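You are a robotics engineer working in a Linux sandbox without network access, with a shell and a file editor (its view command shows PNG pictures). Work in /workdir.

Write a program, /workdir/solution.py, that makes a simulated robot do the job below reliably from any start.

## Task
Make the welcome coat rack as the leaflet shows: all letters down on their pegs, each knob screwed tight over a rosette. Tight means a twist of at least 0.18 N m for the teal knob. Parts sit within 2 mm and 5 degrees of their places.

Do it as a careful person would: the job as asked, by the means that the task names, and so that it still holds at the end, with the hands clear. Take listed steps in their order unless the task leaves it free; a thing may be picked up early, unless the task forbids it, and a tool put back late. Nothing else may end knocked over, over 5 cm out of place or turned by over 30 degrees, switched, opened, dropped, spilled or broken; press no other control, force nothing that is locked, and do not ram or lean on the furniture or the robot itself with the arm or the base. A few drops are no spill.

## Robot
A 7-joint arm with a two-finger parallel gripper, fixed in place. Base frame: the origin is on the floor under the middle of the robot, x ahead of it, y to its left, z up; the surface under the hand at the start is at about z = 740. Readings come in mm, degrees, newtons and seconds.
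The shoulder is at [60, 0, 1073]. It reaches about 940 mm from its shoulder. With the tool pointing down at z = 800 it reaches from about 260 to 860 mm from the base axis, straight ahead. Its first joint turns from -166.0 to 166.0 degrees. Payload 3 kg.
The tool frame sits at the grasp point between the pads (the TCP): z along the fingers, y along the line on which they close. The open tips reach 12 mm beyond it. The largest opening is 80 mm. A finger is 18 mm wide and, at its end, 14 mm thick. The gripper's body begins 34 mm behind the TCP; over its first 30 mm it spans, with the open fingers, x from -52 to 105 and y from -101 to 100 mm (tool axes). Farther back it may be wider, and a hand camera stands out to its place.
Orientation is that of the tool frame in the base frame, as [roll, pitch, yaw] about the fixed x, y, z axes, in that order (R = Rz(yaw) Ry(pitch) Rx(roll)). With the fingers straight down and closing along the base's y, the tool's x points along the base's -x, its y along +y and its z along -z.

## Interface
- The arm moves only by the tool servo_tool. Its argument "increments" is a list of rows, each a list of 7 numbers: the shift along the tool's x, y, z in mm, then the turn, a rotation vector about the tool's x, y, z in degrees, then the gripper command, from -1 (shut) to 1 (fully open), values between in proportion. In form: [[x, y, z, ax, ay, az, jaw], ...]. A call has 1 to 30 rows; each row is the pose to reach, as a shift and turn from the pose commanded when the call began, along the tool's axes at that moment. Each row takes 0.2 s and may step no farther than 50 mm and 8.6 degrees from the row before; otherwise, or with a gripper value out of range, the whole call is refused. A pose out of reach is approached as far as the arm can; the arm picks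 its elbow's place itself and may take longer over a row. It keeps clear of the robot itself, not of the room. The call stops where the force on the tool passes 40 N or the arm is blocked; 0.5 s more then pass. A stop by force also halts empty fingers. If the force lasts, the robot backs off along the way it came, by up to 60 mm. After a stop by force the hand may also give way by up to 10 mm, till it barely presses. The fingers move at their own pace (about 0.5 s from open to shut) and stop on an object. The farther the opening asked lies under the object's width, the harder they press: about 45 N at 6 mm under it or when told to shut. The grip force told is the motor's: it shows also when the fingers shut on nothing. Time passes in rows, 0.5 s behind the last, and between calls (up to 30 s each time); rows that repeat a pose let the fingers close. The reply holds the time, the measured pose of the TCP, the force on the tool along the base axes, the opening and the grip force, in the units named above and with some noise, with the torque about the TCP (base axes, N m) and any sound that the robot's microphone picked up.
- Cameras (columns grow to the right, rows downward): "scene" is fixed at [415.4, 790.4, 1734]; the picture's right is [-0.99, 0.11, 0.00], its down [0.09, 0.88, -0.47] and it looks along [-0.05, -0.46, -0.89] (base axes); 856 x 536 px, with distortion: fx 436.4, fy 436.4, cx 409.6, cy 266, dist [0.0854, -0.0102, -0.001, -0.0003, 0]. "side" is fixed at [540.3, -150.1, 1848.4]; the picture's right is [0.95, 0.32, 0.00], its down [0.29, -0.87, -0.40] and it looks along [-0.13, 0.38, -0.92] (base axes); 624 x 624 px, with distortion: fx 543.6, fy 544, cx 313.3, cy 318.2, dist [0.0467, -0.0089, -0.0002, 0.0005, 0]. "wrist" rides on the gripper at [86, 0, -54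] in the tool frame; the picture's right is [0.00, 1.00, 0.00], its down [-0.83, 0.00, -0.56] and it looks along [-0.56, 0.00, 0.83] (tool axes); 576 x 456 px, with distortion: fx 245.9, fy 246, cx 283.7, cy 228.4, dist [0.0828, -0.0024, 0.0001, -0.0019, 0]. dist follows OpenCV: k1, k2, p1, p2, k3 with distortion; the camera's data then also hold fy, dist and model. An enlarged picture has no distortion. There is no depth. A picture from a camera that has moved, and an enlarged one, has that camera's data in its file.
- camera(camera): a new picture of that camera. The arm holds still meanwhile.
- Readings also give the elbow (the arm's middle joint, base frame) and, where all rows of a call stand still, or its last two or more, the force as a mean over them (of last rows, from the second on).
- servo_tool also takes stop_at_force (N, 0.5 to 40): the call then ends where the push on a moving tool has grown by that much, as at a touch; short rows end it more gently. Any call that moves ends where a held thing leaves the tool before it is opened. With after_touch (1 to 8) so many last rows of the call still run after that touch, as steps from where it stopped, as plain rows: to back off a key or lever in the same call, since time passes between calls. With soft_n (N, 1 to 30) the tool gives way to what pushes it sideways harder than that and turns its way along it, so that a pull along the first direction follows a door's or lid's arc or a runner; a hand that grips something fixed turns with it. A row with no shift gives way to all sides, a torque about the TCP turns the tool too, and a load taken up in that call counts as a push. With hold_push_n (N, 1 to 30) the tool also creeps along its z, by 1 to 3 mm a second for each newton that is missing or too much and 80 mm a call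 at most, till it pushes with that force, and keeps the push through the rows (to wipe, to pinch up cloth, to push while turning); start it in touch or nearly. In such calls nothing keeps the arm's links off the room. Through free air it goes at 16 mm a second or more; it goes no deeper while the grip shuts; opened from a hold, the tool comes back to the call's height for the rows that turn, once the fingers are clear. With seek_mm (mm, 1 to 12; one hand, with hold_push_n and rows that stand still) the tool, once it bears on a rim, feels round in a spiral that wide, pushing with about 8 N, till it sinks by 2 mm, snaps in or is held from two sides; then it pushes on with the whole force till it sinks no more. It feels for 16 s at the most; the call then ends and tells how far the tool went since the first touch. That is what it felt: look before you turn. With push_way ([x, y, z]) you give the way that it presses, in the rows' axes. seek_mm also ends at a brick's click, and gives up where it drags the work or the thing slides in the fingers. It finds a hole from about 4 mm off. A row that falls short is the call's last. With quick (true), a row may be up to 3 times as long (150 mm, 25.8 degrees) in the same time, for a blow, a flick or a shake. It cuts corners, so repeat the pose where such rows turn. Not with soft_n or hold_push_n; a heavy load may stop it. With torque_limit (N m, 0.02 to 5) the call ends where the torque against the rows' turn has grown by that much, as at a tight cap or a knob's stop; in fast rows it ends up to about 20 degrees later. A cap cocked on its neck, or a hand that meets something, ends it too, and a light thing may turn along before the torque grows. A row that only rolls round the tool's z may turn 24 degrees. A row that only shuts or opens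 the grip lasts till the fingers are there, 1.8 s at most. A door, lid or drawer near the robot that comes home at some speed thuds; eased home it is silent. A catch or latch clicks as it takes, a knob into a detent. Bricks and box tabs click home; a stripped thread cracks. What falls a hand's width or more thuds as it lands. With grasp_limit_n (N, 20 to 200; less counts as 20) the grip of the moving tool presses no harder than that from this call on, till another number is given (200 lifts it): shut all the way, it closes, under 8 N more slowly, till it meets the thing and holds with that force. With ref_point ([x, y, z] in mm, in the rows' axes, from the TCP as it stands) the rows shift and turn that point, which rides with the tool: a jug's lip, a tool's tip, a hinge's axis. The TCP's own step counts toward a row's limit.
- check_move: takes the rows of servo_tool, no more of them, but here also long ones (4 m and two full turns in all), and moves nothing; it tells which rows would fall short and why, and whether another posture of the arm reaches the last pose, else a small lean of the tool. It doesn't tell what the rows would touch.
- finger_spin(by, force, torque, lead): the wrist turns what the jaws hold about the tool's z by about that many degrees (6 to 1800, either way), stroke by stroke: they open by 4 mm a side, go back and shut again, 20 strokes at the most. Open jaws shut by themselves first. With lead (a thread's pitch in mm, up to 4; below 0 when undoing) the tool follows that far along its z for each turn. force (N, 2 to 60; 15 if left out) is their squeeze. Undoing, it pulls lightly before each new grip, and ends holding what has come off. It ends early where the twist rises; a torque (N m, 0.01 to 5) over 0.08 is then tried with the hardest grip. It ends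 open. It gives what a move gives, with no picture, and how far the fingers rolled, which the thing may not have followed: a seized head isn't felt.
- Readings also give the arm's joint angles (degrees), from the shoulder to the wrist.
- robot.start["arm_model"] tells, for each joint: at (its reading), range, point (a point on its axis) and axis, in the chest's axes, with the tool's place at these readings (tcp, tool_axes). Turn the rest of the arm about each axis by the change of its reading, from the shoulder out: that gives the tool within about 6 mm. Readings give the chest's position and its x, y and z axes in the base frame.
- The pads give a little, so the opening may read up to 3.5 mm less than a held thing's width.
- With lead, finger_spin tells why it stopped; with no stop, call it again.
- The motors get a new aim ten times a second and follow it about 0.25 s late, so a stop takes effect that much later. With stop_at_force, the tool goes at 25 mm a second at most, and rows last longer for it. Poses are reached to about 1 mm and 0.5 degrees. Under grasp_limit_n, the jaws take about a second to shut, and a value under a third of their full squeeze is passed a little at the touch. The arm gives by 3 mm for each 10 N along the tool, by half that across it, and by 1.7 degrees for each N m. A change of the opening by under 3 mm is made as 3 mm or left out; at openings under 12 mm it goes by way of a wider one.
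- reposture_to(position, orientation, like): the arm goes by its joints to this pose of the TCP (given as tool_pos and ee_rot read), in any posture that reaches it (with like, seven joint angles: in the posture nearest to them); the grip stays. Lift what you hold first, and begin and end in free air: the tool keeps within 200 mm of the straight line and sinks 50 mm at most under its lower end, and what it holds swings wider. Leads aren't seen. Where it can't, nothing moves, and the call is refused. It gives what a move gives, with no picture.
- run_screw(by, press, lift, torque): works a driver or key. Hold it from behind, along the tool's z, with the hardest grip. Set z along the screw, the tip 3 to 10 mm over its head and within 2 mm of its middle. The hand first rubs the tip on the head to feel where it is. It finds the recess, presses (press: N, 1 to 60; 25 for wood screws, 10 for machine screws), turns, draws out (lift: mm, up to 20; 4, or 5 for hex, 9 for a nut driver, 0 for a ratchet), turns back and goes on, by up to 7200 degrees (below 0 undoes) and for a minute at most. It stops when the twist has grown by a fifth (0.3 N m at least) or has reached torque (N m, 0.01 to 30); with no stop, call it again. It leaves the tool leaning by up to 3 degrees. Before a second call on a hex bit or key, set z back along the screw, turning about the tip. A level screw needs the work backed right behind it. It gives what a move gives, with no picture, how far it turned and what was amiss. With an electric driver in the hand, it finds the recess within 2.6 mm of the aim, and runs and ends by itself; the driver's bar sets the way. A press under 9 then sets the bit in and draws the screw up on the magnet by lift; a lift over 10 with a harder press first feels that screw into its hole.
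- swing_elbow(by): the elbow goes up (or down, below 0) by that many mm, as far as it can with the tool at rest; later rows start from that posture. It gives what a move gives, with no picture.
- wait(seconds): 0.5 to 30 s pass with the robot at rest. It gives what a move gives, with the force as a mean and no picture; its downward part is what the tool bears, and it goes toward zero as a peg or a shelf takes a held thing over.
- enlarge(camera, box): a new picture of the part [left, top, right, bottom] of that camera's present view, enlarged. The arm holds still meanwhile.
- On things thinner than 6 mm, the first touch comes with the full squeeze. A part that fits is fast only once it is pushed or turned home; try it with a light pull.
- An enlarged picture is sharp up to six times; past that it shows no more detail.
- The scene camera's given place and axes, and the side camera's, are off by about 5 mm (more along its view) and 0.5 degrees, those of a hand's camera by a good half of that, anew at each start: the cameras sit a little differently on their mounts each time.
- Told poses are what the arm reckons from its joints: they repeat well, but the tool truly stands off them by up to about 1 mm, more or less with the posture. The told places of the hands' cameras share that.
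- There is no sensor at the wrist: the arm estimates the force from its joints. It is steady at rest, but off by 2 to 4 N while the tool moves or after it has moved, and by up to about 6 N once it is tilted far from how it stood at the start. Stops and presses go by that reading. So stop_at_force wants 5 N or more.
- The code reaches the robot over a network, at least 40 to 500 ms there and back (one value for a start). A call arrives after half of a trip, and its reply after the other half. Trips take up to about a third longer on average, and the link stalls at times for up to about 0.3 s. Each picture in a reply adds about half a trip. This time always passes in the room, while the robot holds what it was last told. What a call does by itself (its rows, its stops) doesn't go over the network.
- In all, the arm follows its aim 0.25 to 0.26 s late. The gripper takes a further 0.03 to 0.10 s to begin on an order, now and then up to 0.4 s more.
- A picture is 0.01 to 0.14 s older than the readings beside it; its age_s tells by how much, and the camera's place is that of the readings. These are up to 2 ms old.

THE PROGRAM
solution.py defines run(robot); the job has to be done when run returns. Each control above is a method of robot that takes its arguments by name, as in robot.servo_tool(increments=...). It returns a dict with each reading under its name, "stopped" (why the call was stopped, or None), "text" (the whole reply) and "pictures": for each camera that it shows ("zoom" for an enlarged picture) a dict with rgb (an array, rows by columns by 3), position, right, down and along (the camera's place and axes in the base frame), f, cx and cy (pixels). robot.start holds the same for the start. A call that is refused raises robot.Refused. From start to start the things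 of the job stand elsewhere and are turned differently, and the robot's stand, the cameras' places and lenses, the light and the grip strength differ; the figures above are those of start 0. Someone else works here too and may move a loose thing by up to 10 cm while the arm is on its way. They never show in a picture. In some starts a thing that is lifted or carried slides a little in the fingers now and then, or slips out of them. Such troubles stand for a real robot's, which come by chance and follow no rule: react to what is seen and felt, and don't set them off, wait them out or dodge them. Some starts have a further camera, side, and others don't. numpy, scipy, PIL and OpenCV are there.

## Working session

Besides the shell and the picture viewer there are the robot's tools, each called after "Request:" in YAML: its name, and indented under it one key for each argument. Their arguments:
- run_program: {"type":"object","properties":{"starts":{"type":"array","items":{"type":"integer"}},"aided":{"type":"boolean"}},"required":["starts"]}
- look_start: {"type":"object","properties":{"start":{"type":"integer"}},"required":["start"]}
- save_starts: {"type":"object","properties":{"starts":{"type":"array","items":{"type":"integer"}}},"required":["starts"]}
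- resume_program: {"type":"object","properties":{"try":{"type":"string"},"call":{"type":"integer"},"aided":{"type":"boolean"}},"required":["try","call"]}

Start 0 reads:
time: 0.0
tool_pos: [434.9, 352.1, 991.3]
ee_rot: [-180.0, 0.0, -179.9]
ft_force: [0.0, 0.0, 0.0]
moment: [0.0, 0.0, 0.0]
finger_gap: 80.0
grip_force: 0.1
joint angles: [42.5, 0.1, 0.7, 131.0, 0.0, 48.9, 43.1]
elbow: [120.9, 57.0, 1389.0]
chest position: [-0.0, -0.0, 1073.1]
chest axes: [[1.0, 0.0004, 0.0], [-0.0004, 1.0, 0.0], [0.0, 0.0, 1.0]]
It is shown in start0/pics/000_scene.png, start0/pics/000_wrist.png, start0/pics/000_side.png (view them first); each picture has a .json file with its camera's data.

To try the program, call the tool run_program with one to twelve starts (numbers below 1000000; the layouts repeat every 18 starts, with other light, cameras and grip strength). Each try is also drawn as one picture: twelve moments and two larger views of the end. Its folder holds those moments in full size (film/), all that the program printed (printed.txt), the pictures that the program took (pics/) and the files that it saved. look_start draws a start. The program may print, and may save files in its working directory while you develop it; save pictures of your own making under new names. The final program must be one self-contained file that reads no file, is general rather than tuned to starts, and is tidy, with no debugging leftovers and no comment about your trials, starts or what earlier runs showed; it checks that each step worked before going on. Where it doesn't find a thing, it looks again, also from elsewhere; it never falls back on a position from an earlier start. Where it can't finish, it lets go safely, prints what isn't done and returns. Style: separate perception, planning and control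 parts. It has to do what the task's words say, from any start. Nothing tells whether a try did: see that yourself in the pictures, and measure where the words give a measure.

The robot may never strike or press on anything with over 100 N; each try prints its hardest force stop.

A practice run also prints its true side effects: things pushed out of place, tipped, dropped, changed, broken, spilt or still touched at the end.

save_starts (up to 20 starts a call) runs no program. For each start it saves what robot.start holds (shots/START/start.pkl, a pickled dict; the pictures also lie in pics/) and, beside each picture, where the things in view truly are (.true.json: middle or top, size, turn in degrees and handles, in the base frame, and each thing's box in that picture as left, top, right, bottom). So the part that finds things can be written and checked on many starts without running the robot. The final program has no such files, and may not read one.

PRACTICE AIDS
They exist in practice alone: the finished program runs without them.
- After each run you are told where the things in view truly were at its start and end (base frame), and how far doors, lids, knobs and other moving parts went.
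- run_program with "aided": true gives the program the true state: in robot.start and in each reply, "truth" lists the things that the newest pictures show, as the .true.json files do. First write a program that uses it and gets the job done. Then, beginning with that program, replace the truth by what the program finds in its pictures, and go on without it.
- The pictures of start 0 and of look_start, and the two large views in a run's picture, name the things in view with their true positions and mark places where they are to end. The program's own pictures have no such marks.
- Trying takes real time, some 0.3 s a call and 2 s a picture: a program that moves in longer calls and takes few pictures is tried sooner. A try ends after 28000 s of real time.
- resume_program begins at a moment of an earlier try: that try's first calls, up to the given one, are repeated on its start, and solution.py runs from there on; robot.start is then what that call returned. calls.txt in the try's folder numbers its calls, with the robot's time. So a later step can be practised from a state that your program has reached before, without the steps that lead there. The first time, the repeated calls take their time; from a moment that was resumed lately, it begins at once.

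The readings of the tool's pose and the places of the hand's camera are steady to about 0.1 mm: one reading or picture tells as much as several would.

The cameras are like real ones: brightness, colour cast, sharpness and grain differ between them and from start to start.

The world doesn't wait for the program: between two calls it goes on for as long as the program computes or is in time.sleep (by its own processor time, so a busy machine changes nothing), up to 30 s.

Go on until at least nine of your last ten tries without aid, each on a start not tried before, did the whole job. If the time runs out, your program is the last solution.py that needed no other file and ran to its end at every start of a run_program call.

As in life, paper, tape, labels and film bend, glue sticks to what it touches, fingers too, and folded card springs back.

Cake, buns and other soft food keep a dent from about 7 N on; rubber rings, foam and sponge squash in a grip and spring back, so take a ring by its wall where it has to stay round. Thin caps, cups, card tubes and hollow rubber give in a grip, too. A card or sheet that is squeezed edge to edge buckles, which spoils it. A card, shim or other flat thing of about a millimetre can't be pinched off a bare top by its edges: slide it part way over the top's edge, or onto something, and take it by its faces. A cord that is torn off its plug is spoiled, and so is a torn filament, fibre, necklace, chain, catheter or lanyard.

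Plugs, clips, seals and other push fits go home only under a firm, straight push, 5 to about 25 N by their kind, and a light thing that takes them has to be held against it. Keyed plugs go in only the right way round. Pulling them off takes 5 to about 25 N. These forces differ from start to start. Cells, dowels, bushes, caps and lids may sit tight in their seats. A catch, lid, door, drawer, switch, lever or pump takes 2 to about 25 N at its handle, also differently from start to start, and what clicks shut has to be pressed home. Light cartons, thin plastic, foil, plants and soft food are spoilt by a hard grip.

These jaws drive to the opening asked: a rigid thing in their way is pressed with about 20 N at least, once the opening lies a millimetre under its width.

```bash
cd /workdir; ls -laR . | head -50; for f in start0/pics/*.json; do echo $f; cat $f; echo; done; nproc; free -g; python3 -c "import cv2, numpy, scipy; print(cv2.__version__, numpy.__version__, scipy.__version__)"
```

```text
.:
total 16
drwxr-xr-x  4 agent agent 4096 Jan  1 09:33 .
drwxr-xr-x 22 root  root  4096 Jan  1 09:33 ..
drwxr-xr-x  2 agent agent 4096 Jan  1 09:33 pics
drwxr-xr-x  3 agent agent 4096 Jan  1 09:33 start0

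./pics:
total 8
drwxr-xr-x 2 agent agent 4096 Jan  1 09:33 .
drwxr-xr-x 4 agent agent 4096 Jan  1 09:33 ..

./start0:
total 12
drwxr-xr-x 3 agent agent 4096 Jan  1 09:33 .
drwxr-xr-x 4 agent agent 4096 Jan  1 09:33 ..
drwxr-xr-x 2 agent agent 4096 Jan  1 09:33 pics

./start0/pics:
total 1428
drwxr-xr-x 2 agent agent   4096 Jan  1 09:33 .
drwxr-xr-x 3 agent agent   4096 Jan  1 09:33 ..
-rw-r--r-- 1 agent agent    275 Jan  1  1970 000_scene.json
-rw-r--r-- 1 agent agent 555855 Jan  1  1970 000_scene.png
-rw-r--r-- 1 agent agent    272 Jan  1  1970 000_side.json
-rw-r--r-- 1 agent agent 527014 Jan  1  1970 000_side.png
-rw-r--r-- 1 agent agent    273 Jan  1  1970 000_wrist.json
-rw-r--r-- 1 agent agent 352385 Jan  1  1970 000_wrist.png
start0/pics/000_scene.json
{"position": [415.4, 790.4, 1734.0], "right": [-0.9944, 0.1057, 0.0], "down": [0.0936, 0.8802, -0.4652], "along": [-0.0492, -0.4626, -0.8852], "f": 436.4, "cx": 409.6, "cy": 266.0, "fy": 436.4, "dist": [0.0854, -0.0102, -0.001, -0.0003, 0], "model": "radial", "age_s": 0.109}
start0/pics/000_side.json
{"position": [540.3, -150.1, 1848.4], "right": [0.9476, 0.3194, 0.0], "down": [0.2927, -0.8685, -0.4], "along": [-0.1278, 0.3791, -0.9165], "f": 543.6, "cx": 313.3, "cy": 318.2, "fy": 544.0, "dist": [0.0467, -0.0089, -0.0002, 0.0005, 0], "model": "radial", "age_s": 0.123}
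start0/pics/000_wrist.json
{"position": [347.2, 352.0, 1045.0], "right": [-0.0009, 1.0, -0.0002], "down": [0.8272, 0.0008, 0.5619], "along": [0.5619, 0.0003, -0.8272], "f": 245.9, "cx": 283.7, "cy": 228.4, "fy": 246.0, "dist": [0.0828, -0.0024, 0.0001, -0.0019, 0], "model": "radial", "age_s": 0.129}
2
               total        used        free      shared  buff/cache   available
Mem:               3           0           3           0           0           3
Swap:              0           0           0
4.12.0 2.3.5 1.16.1
```

View /workdir/start0/pics/000_scene.png

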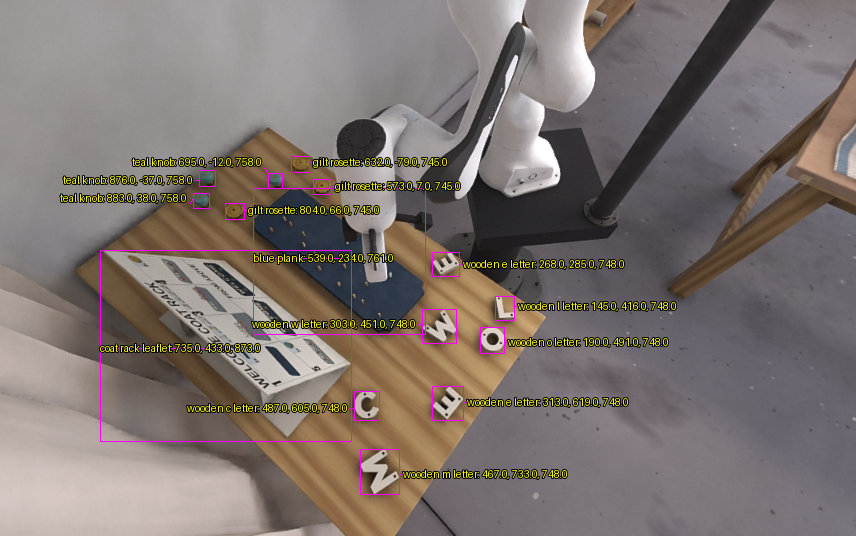

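View /workdir/start0/pics/000_wrist.png

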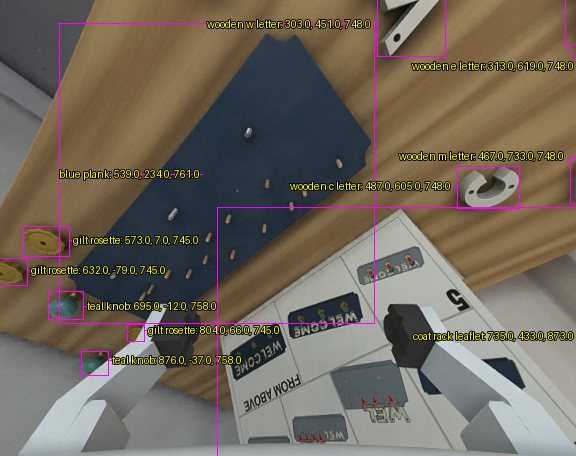

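View /workdir/start0/pics/000_side.png

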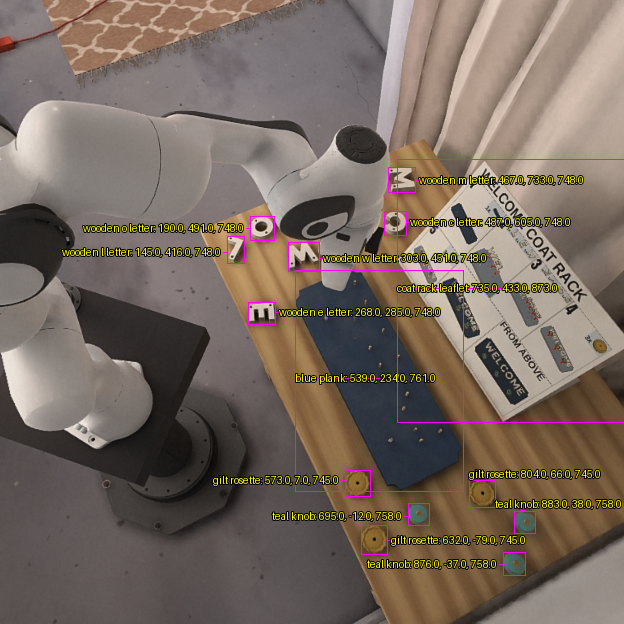

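Request:
save_starts:
  starts: [0,1,2,3,4,5,6,7,8,9,10,11,12,13,14,15,16,17]

```text
shots/0: start.pkl, pics/000_scene.true.json, pics/000_wrist.true.json, pics/000_side.true.json
shots/1: start.pkl, pics/000_scene.true.json, pics/000_wrist.true.json, pics/000_side.true.json
shots/2: start.pkl, pics/000_scene.true.json, pics/000_wrist.true.json, pics/000_side.true.json
shots/3: start.pkl, pics/000_scene.true.json, pics/000_wrist.true.json, pics/000_side.true.json
shots/4: start.pkl, pics/000_scene.true.json, pics/000_wrist.true.json, pics/000_side.true.json
shots/5: start.pkl, pics/000_scene.true.json, pics/000_wrist.true.json, pics/000_side.true.json
shots/6: start.pkl, pics/000_scene.true.json, pics/000_wrist.true.json, pics/000_side.true.json
shots/7: start.pkl, pics/000_scene.true.json, pics/000_wrist.true.json, pics/000_side.true.json
shots/8: start.pkl, pics/000_scene.true.json, pics/000_wrist.true.json, pics/000_side.true.json
shots/9: start.pkl, pics/000_scene.true.json, pics/000_wrist.true.json, pics/000_side.true.json
shots/10: start.pkl, pics/000_scene.true.json, pics/000_wrist.true.json, pics/000_side.true.json
shots/11: start.pkl, pics/000_scene.true.json, pics/000_wrist.true.json, pics/000_side.true.json
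shots/12: start.pkl, pics/000_scene.true.json, pics/000_wrist.true.json, pics/000_side.true.json
shots/13: start.pkl, pics/000_scene.true.json, pics/000_wrist.true.json, pics/000_side.true.json
shots/14: start.pkl, pics/000_scene.true.json, pics/000_wrist.true.json, pics/000_side.true.json
shots/15: start.pkl, pics/000_scene.true.json, pics/000_wrist.true.json, pics/000_side.true.json
shots/16: start.pkl, pics/000_scene.true.json, pics/000_wrist.true.json, pics/000_side.true.json
shots/17: start.pkl, pics/000_scene.true.json, pics/000_wrist.true.json, pics/000_side.true.json
```

```bash
cd /workdir; ls -R shots/0; cat shots/0/pics/000_scene.true.json; echo; python3 -c "
import pickle
d=pickle.load(open('shots/0/start.pkl','rb'))
for k,v in d.items():
    if k=='pictures':
        for c,p in v.items(): print(c,{a:(b if a!='rgb' else b.shape) for a,b in p.items()})
    else: print(k,v)
"
```

```text
shots/0:
pics
start.pkl

shots/0/pics:
000_scene.json
000_scene.png
000_scene.true.json
000_side.json
000_side.png
000_side.true.json
000_wrist.json
000_wrist.png
000_wrist.true.json
{"time_s": 0.0, "things": [{"name": "blue plank", "centre": [539.0, 234.0, 761.0], "size": [470.0, 165.0, 43.0], "yaw": -46.0, "tilt": 0, "foot_top_z": [740.0, 783.0], "box": [253, 188, 425, 334]}, {"name": "wooden w letter", "centre": [303.0, 451.0, 748.0], "size": [70.0, 56.0, 16.0], "yaw": -145.0, "tilt": 0, "foot_top_z": [740.0, 756.0], "box": [422, 309, 456, 343]}, {"name": "wooden e letter", "centre": [268.0, 285.0, 748.0], "size": [40.0, 56.0, 16.0], "yaw": -66.0, "tilt": 0, "foot_top_z": [740.0, 756.0], "box": [432, 252, 459, 276]}, {"name": "wooden l letter", "centre": [145.0, 416.0, 748.0], "size": [37.0, 56.0, 16.0], "yaw": 177.0, "tilt": 0, "foot_top_z": [740.0, 756.0], "box": [495, 296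, 514, 320]}, {"name": "wooden c letter", "centre": [487.0, 605.0, 748.0], "size": [48.0, 56.0, 16.0], "yaw": -171.0, "tilt": 0, "foot_top_z": [740.0, 756.0], "box": [354, 391, 379, 420]}, {"name": "wooden o letter", "centre": [190.0, 491.0, 748.0], "size": [53.0, 55.0, 16.0], "yaw": -34.0, "tilt": 0, "foot_top_z": [740.0, 756.0], "box": [480, 327, 504, 353]}, {"name": "wooden m letter", "centre": [467.0, 733.0, 748.0], "size": [60.0, 56.0, 16.0], "yaw": -65.0, "tilt": 0, "foot_top_z": [740.0, 756.0], "box": [360, 449, 399, 494]}, {"name": "wooden e letter", "centre": [313.0, 619.0, 748.0], "size": [40.0, 56.0, 16.0], "yaw": -48.0, "tilt": 0, "foot_top_z": [740.0, 756.0], "box": [432, 386, 463, 420]}, {"name": "gilt rosette", "centre": [573.0, 7.0, 745.0], "size": [48.0, 48.0, 10.0], "yaw": -103.0, "tilt": 0, "foot_top_z": [740.0, 750.0], "box": [313, 179, 331, 194]}, {"name": "gilt rosette", "centre": [804.0, 66.0, 745.0], "size": [48.0, 48.0, 10.0], "yaw": 119.0, "tilt": 0, "foot_top_z": [740.0, 750.0], "box": [225, 203, 244, 219]}, {"name": "gilt rosette", "centre": [632.0, -79.0, 745.0], "size": [48.0, 48.0, 10.0], "yaw": 172.0, "tilt": 0, "foot_top_z": [740.0, 750.0], "box": [291, 156, 309, 172]}, {"name": "teal knob", "centre": [883.0, 38.0, 758.0], "size": [36.0, 36.0, 36.0], "yaw": 143.0, "tilt": 0, "foot_top_z": [740.0, 776.0], "box": [193, 193, 209, 208]}, {"name": "teal knob", "centre": [695.0, -12.0, 758.0], "size": [36.0, 36.0, 36.0], "yaw": -174.0, "tilt": 0, "foot_top_z": [740.0, 776.0], "box": [268, 173, 282, 188]}, {"name": "teal knob", "centre": [876.0, -37.0, 758.0], "size": [36.0, 36.0, 36.0], "yaw": 138.0, "tilt": 0, "foot_top_z": [740.0, 776.0], "box": [199, 170, 215, 186]}, {"name": "coat rack leaflet", "centre": [735.0, 433.0, 873.0], "size": [420.0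, 193.0, 265.0], "yaw": -44.0, "tilt": 0, "foot_top_z": [740.0, 1005.0], "box": [100, 250, 351, 441]}]}
stopped None
text time: 0.0
tool_pos: [434.9, 352.1, 991.3]
ee_rot: [-180.0, 0.0, -179.9]
ft_force: [0.0, 0.0, 0.0]
moment: [0.0, 0.0, 0.0]
finger_gap: 80.0
grip_force: 0.1
joint angles: [42.5, 0.1, 0.7, 131.0, 0.0, 48.9, 43.1]
elbow: [120.9, 57.0, 1389.0]
chest position: [-0.0, -0.0, 1073.1]
chest axes: [[1.0, 0.0004, 0.0], [-0.0004, 1.0, 0.0], [0.0, 0.0, 1.0]]
time 0.0
tool_pos [434.9, 352.1, 991.3]
ee_rot [-180.0, 0.0, -179.9]
ft_force [0.0, 0.0, 0.0]
moment [0.0, 0.0, 0.0]
finger_gap 80.0
grip_force 0.1
joint angles [42.5, 0.1, 0.7, 131.0, 0.0, 48.9, 43.1]
elbow [120.9, 57.0, 1389.0]
chest position [-0.0, -0.0, 1073.1]
chest axes [[1.0, 0.0004, 0.0], [-0.0004, 1.0, 0.0], [0.0, 0.0, 1.0]]
scene {'position': array([ 415.4,  790.4, 1734. ]), 'right': array([-0.9944,  0.1057,  0.    ]), 'down': array([ 0.0936,  0.8802, -0.4652]), 'along': array([-0.0492, -0.4626, -0.8852]), 'f': 436.4, 'cx': 409.6, 'cy': 266.0, 'fy': 436.4, 'dist': array([ 0.0854, -0.0102, -0.001 , -0.0003,  0.    ]), 'model': 'radial', 'age_s': 0.109, 'rgb': (536, 856, 3)}
wrist {'position': array([ 347.2,  352. , 1045. ]), 'right': array([-9.e-04,  1.e+00, -2.e-04]), 'down': array([8.272e-01, 8.000e-04, 5.619e-01]), 'along': array([ 5.619e-01,  3.000e-04, -8.272e-01]), 'f': 245.9, 'cx': 283.7, 'cy': 228.4, 'fy': 246.0, 'dist': array([ 0.0828, -0.0024,  0.0001, -0.0019,  0.    ]), 'model': 'radial', 'age_s': 0.129, 'rgb': (456, 576, 3)}
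side {'position': array([ 540.3, -150.1, 1848.4]), 'right': array([0.9476, 0.3194, 0.    ]), 'down': array([ 0.2927, -0.8685, -0.4   ]), 'along': array([-0.1278,  0.3791, -0.9165]), 'f': 543.6, 'cx': 313.3, 'cy': 318.2, 'fy': 544.0, 'dist': array([ 0.0467, -0.0089, -0.0002,  0.0005,  0.    ]), 'model': 'radial', 'age_s': 0.123, 'rgb': (624, 624, 3)}
arm_model {'at': [42.48, 0.1, 0.69, 131.05, 0.01, 48.89, 43.13], 'range': [[-164.0, 164.0], [-99.0, 99.0], [-164.0, 164.0], [6.0, 174.0], [-164.0, 164.0], [-33.0, 179.0], [-209.0, 119.0]], 'point': [[60.0, 0.0, 0.0], [60.0, 0.0, 0.0], [60.4, 0.4, 316.0], [120.6, 56.8, 315.9], [371.1, 291.8, 125.3], [371.1, 291.8, 125.3], [435.2, 351.9, 18.3]], 'axis': [[0.0, 0.0, 1.0], [-0.6754, 0.7375, 0.0], [0.0012, 0.0011, 1.0], [-0.6842, 0.7293, 0.0], [0.5492, 0.5152, -0.6579], [-0.6841, 0.7294, 0.0001], [-0.0005, -0.0003, -1.0]], 'slides': [False, False, False, False, False, False, False], 'tcp': [435.1, 351.9, -81.7], 'tool_axes': [[-1.0, -0.0006, 0.0005], [-0.0006, 1.0, -0.0003], [-0.0005, -0.0003, -1.0]]}
```

```bash
cd /workdir; python3 -c "
import pickle, numpy as np, cv2
for s in range(18):
    d=pickle.load(open(f'shots/{s}/start.pkl','rb'))
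    print(s,d['tool_pos'],d['ee_rot'],d.get('chest position',d.get('chest_position')),{c:(p['rgb'].shape[:2],p['f'],np.round(p['position'])) for c,p in d['pictures'].items()})
ims=[]
for s in range(18):
    d=pickle.load(open(f'shots/{s}/start.pkl','rb'))
    im=d['pictures']['scene']['rgb'][:,:,::-1].copy()
    im=cv2.resize(im,(640,420));cv2.putText(im,str(s),(5,25),0,1,(0,0,255),2)
    ims.append(im)
for k in range(2):
    cv2.imwrite(f'/tmp/sc{k}.png',np.vstack([np.hstack(ims[9*k+3*i:9*k+3*i+3]) for i in range(3)]))
"
```

```text
0 [434.9, 352.1, 991.3] [-180.0, 0.0, -179.9] [-0.0, -0.0, 1073.1] {'scene': ((536, 856), 436.4, array([ 415.,  790., 1734.])), 'wrist': ((456, 576), 245.9, array([ 347.,  352., 1045.])), 'side': ((624, 624), 543.6, array([ 540., -150., 1848.]))}
1 [467.4, 132.3, 985.5] [-180.0, 0.1, 179.9] [0.0, 0.1, 1072.9] {'scene': ((536, 856), 564.9, array([-388.,  488., 1470.])), 'wrist': ((456, 576), 245.9, array([ 381.,  131., 1039.])), 'side': ((624, 624), 833.8, array([-854.,  543., 2078.]))}
2 [552.1, 4.4, 1064.3] [-180.0, 0.0, -180.0] [-0.1, -0.2, 1073.1] {'scene': ((536, 856), 724.1, array([-512.,  932., 1748.])), 'wrist': ((456, 576), 245.9, array([ 467.,    5., 1118.])), 'side': ((624, 624), 833.8, array([-681.,  566., 2292.]))}
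3 [309.7, 421.2, 1033.1] [180.0, 0.0, -180.0] [0.0, -0.1, 1072.8] {'scene': ((536, 856), 471.3, array([ 106., 1026., 1502.])), 'wrist': ((456, 576), 245.9, array([ 223.,  420., 1087.])), 'side': ((624, 624), 566.7, array([ 324.,  -46., 1848.]))}
4 [462.3, 128.6, 1031.6] [180.0, 0.0, -179.9] [-0.0, 0.2, 1073.0] {'scene': ((536, 856), 576.8, array([-304.,  417., 1557.])), 'wrist': ((456, 576), 245.9, array([ 377.,  128., 1085.])), 'side': ((624, 624), 833.8, array([-655.,  457., 2253.]))}
5 [392.7, 119.4, 1072.3] [180.0, 0.0, -179.9] [-0.0, -0.2, 1073.0] {'scene': ((536, 856), 537.5, array([-417.,  454., 1498.])), 'wrist': ((456, 576), 245.9, array([ 308.,  120., 1126.])), 'side': ((624, 624), 833.8, array([-631.,  478., 2324.]))}
6 [435.8, 53.1, 1023.0] [-180.0, 0.2, 180.0] [0.0, 0.0, 1073.1] {'scene': ((536, 856), 673.4, array([-534.,  472., 1385.])), 'wrist': ((456, 576), 245.9, array([ 348.,   54., 1076.])), 'side': ((624, 624), 833.8, array([-1040.,  1090.,  1739.]))}
7 [210.5, 381.6, 1008.5] [-180.0, 0.0, 180.0] [-0.0, 0.1, 1073.2] {'scene': ((536, 856), 542.3, array([  79., 1013., 1477.])), 'wrist': ((456, 576), 245.9, array([ 124.,  381., 1062.])), 'side': ((624, 624), 597.2, array([ 243.,  252., 1836.]))}
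8 [14.7, 507.9, 1072.2] [179.8, -0.1, 180.0] [-0.0, 0.1, 1073.0] {'scene': ((536, 856), 724.1, array([ -82., 1133., 1910.])), 'wrist': ((456, 576), 245.9, array([ -71.,  508., 1126.])), 'side': ((624, 624), 833.8, array([-1502.,   926.,  2024.]))}
9 [45.6, 527.0, 1082.4] [180.0, 0.0, -180.0] [-0.0, 0.0, 1073.1] {'scene': ((536, 856), 724.1, array([-564.,  637., 2304.])), 'wrist': ((456, 576), 245.9, array([ -40.,  528., 1136.])), 'side': ((624, 624), 543.0, array([ 363.,  908., 1707.]))}
10 [370.2, 313.9, 1007.9] [-179.8, 0.2, -179.9] [0.1, 0.1, 1073.0] {'scene': ((536, 856), 593.3, array([ 563.,  721., 1521.])), 'wrist': ((456, 576), 245.9, array([ 285.,  315., 1062.])), 'side': ((624, 624), 598.7, array([ 297.,  -83., 1837.]))}
11 [252.3, 337.0, 986.0] [180.0, 0.0, 180.0] [0.2, -0.0, 1073.1] {'scene': ((536, 856), 459.2, array([ 142.,  643., 1741.])), 'wrist': ((456, 576), 245.9, array([ 165.,  336., 1040.])), 'side': ((624, 624), 833.8, array([-209., 1167., 2191.]))}
12 [497.1, 213.6, 1064.8] [180.0, 0.0, -180.0] [0.1, -0.1, 1072.8] {'scene': ((536, 856), 611.8, array([ 839.,  770., 1966.])), 'wrist': ((456, 576), 245.9, array([ 410.,  214., 1119.])), 'side': ((624, 624), 617.0, array([ 204., -198., 1836.]))}
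13 [368.5, 140.6, 1041.8] [180.0, -0.1, -179.9] [-0.0, -0.1, 1073.0] {'scene': ((536, 856), 594.0, array([-260.,  499., 1688.])), 'wrist': ((456, 576), 245.9, array([ 283.,  140., 1096.])), 'side': ((624, 624), 833.8, array([-725.,  597., 2268.]))}
14 [238.4, 422.1, 989.1] [-179.9, 0.1, -180.0] [0.0, -0.0, 1072.8] {'scene': ((536, 856), 504.7, array([ 245.,  917., 1517.])), 'wrist': ((456, 576), 245.9, array([ 151.,  422., 1043.])), 'side': ((624, 624), 513.9, array([ 492.,  -48., 1832.]))}
15 [361.3, 324.4, 1036.3] [179.9, 0.1, -180.0] [-0.0, 0.1, 1072.9] {'scene': ((536, 856), 724.1, array([-646.,  820., 1523.])), 'wrist': ((456, 576), 245.9, array([ 275.,  326., 1090.])), 'side': ((624, 624), 833.8, array([-1383.,  1117.,  1947.]))}
16 [462.8, -1.4, 1053.5] [-180.0, 0.1, 179.8] [0.0, 0.0, 1073.0] {'scene': ((536, 856), 541.8, array([-265.,  425., 1608.])), 'wrist': ((456, 576), 245.9, array([ 375.,   -2., 1107.])), 'side': ((624, 624), 833.8, array([-760.,  474., 2170.]))}
17 [118.0, 447.1, 998.9] [179.9, 0.0, 180.0] [0.1, -0.0, 1073.1] {'scene': ((536, 856), 724.1, array([ -14., 1244., 1859.])), 'wrist': ((456, 576), 245.9, array([  31.,  447., 1053.])), 'side': ((624, 624), 752.1, array([-612.,  430., 1082.]))}
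```

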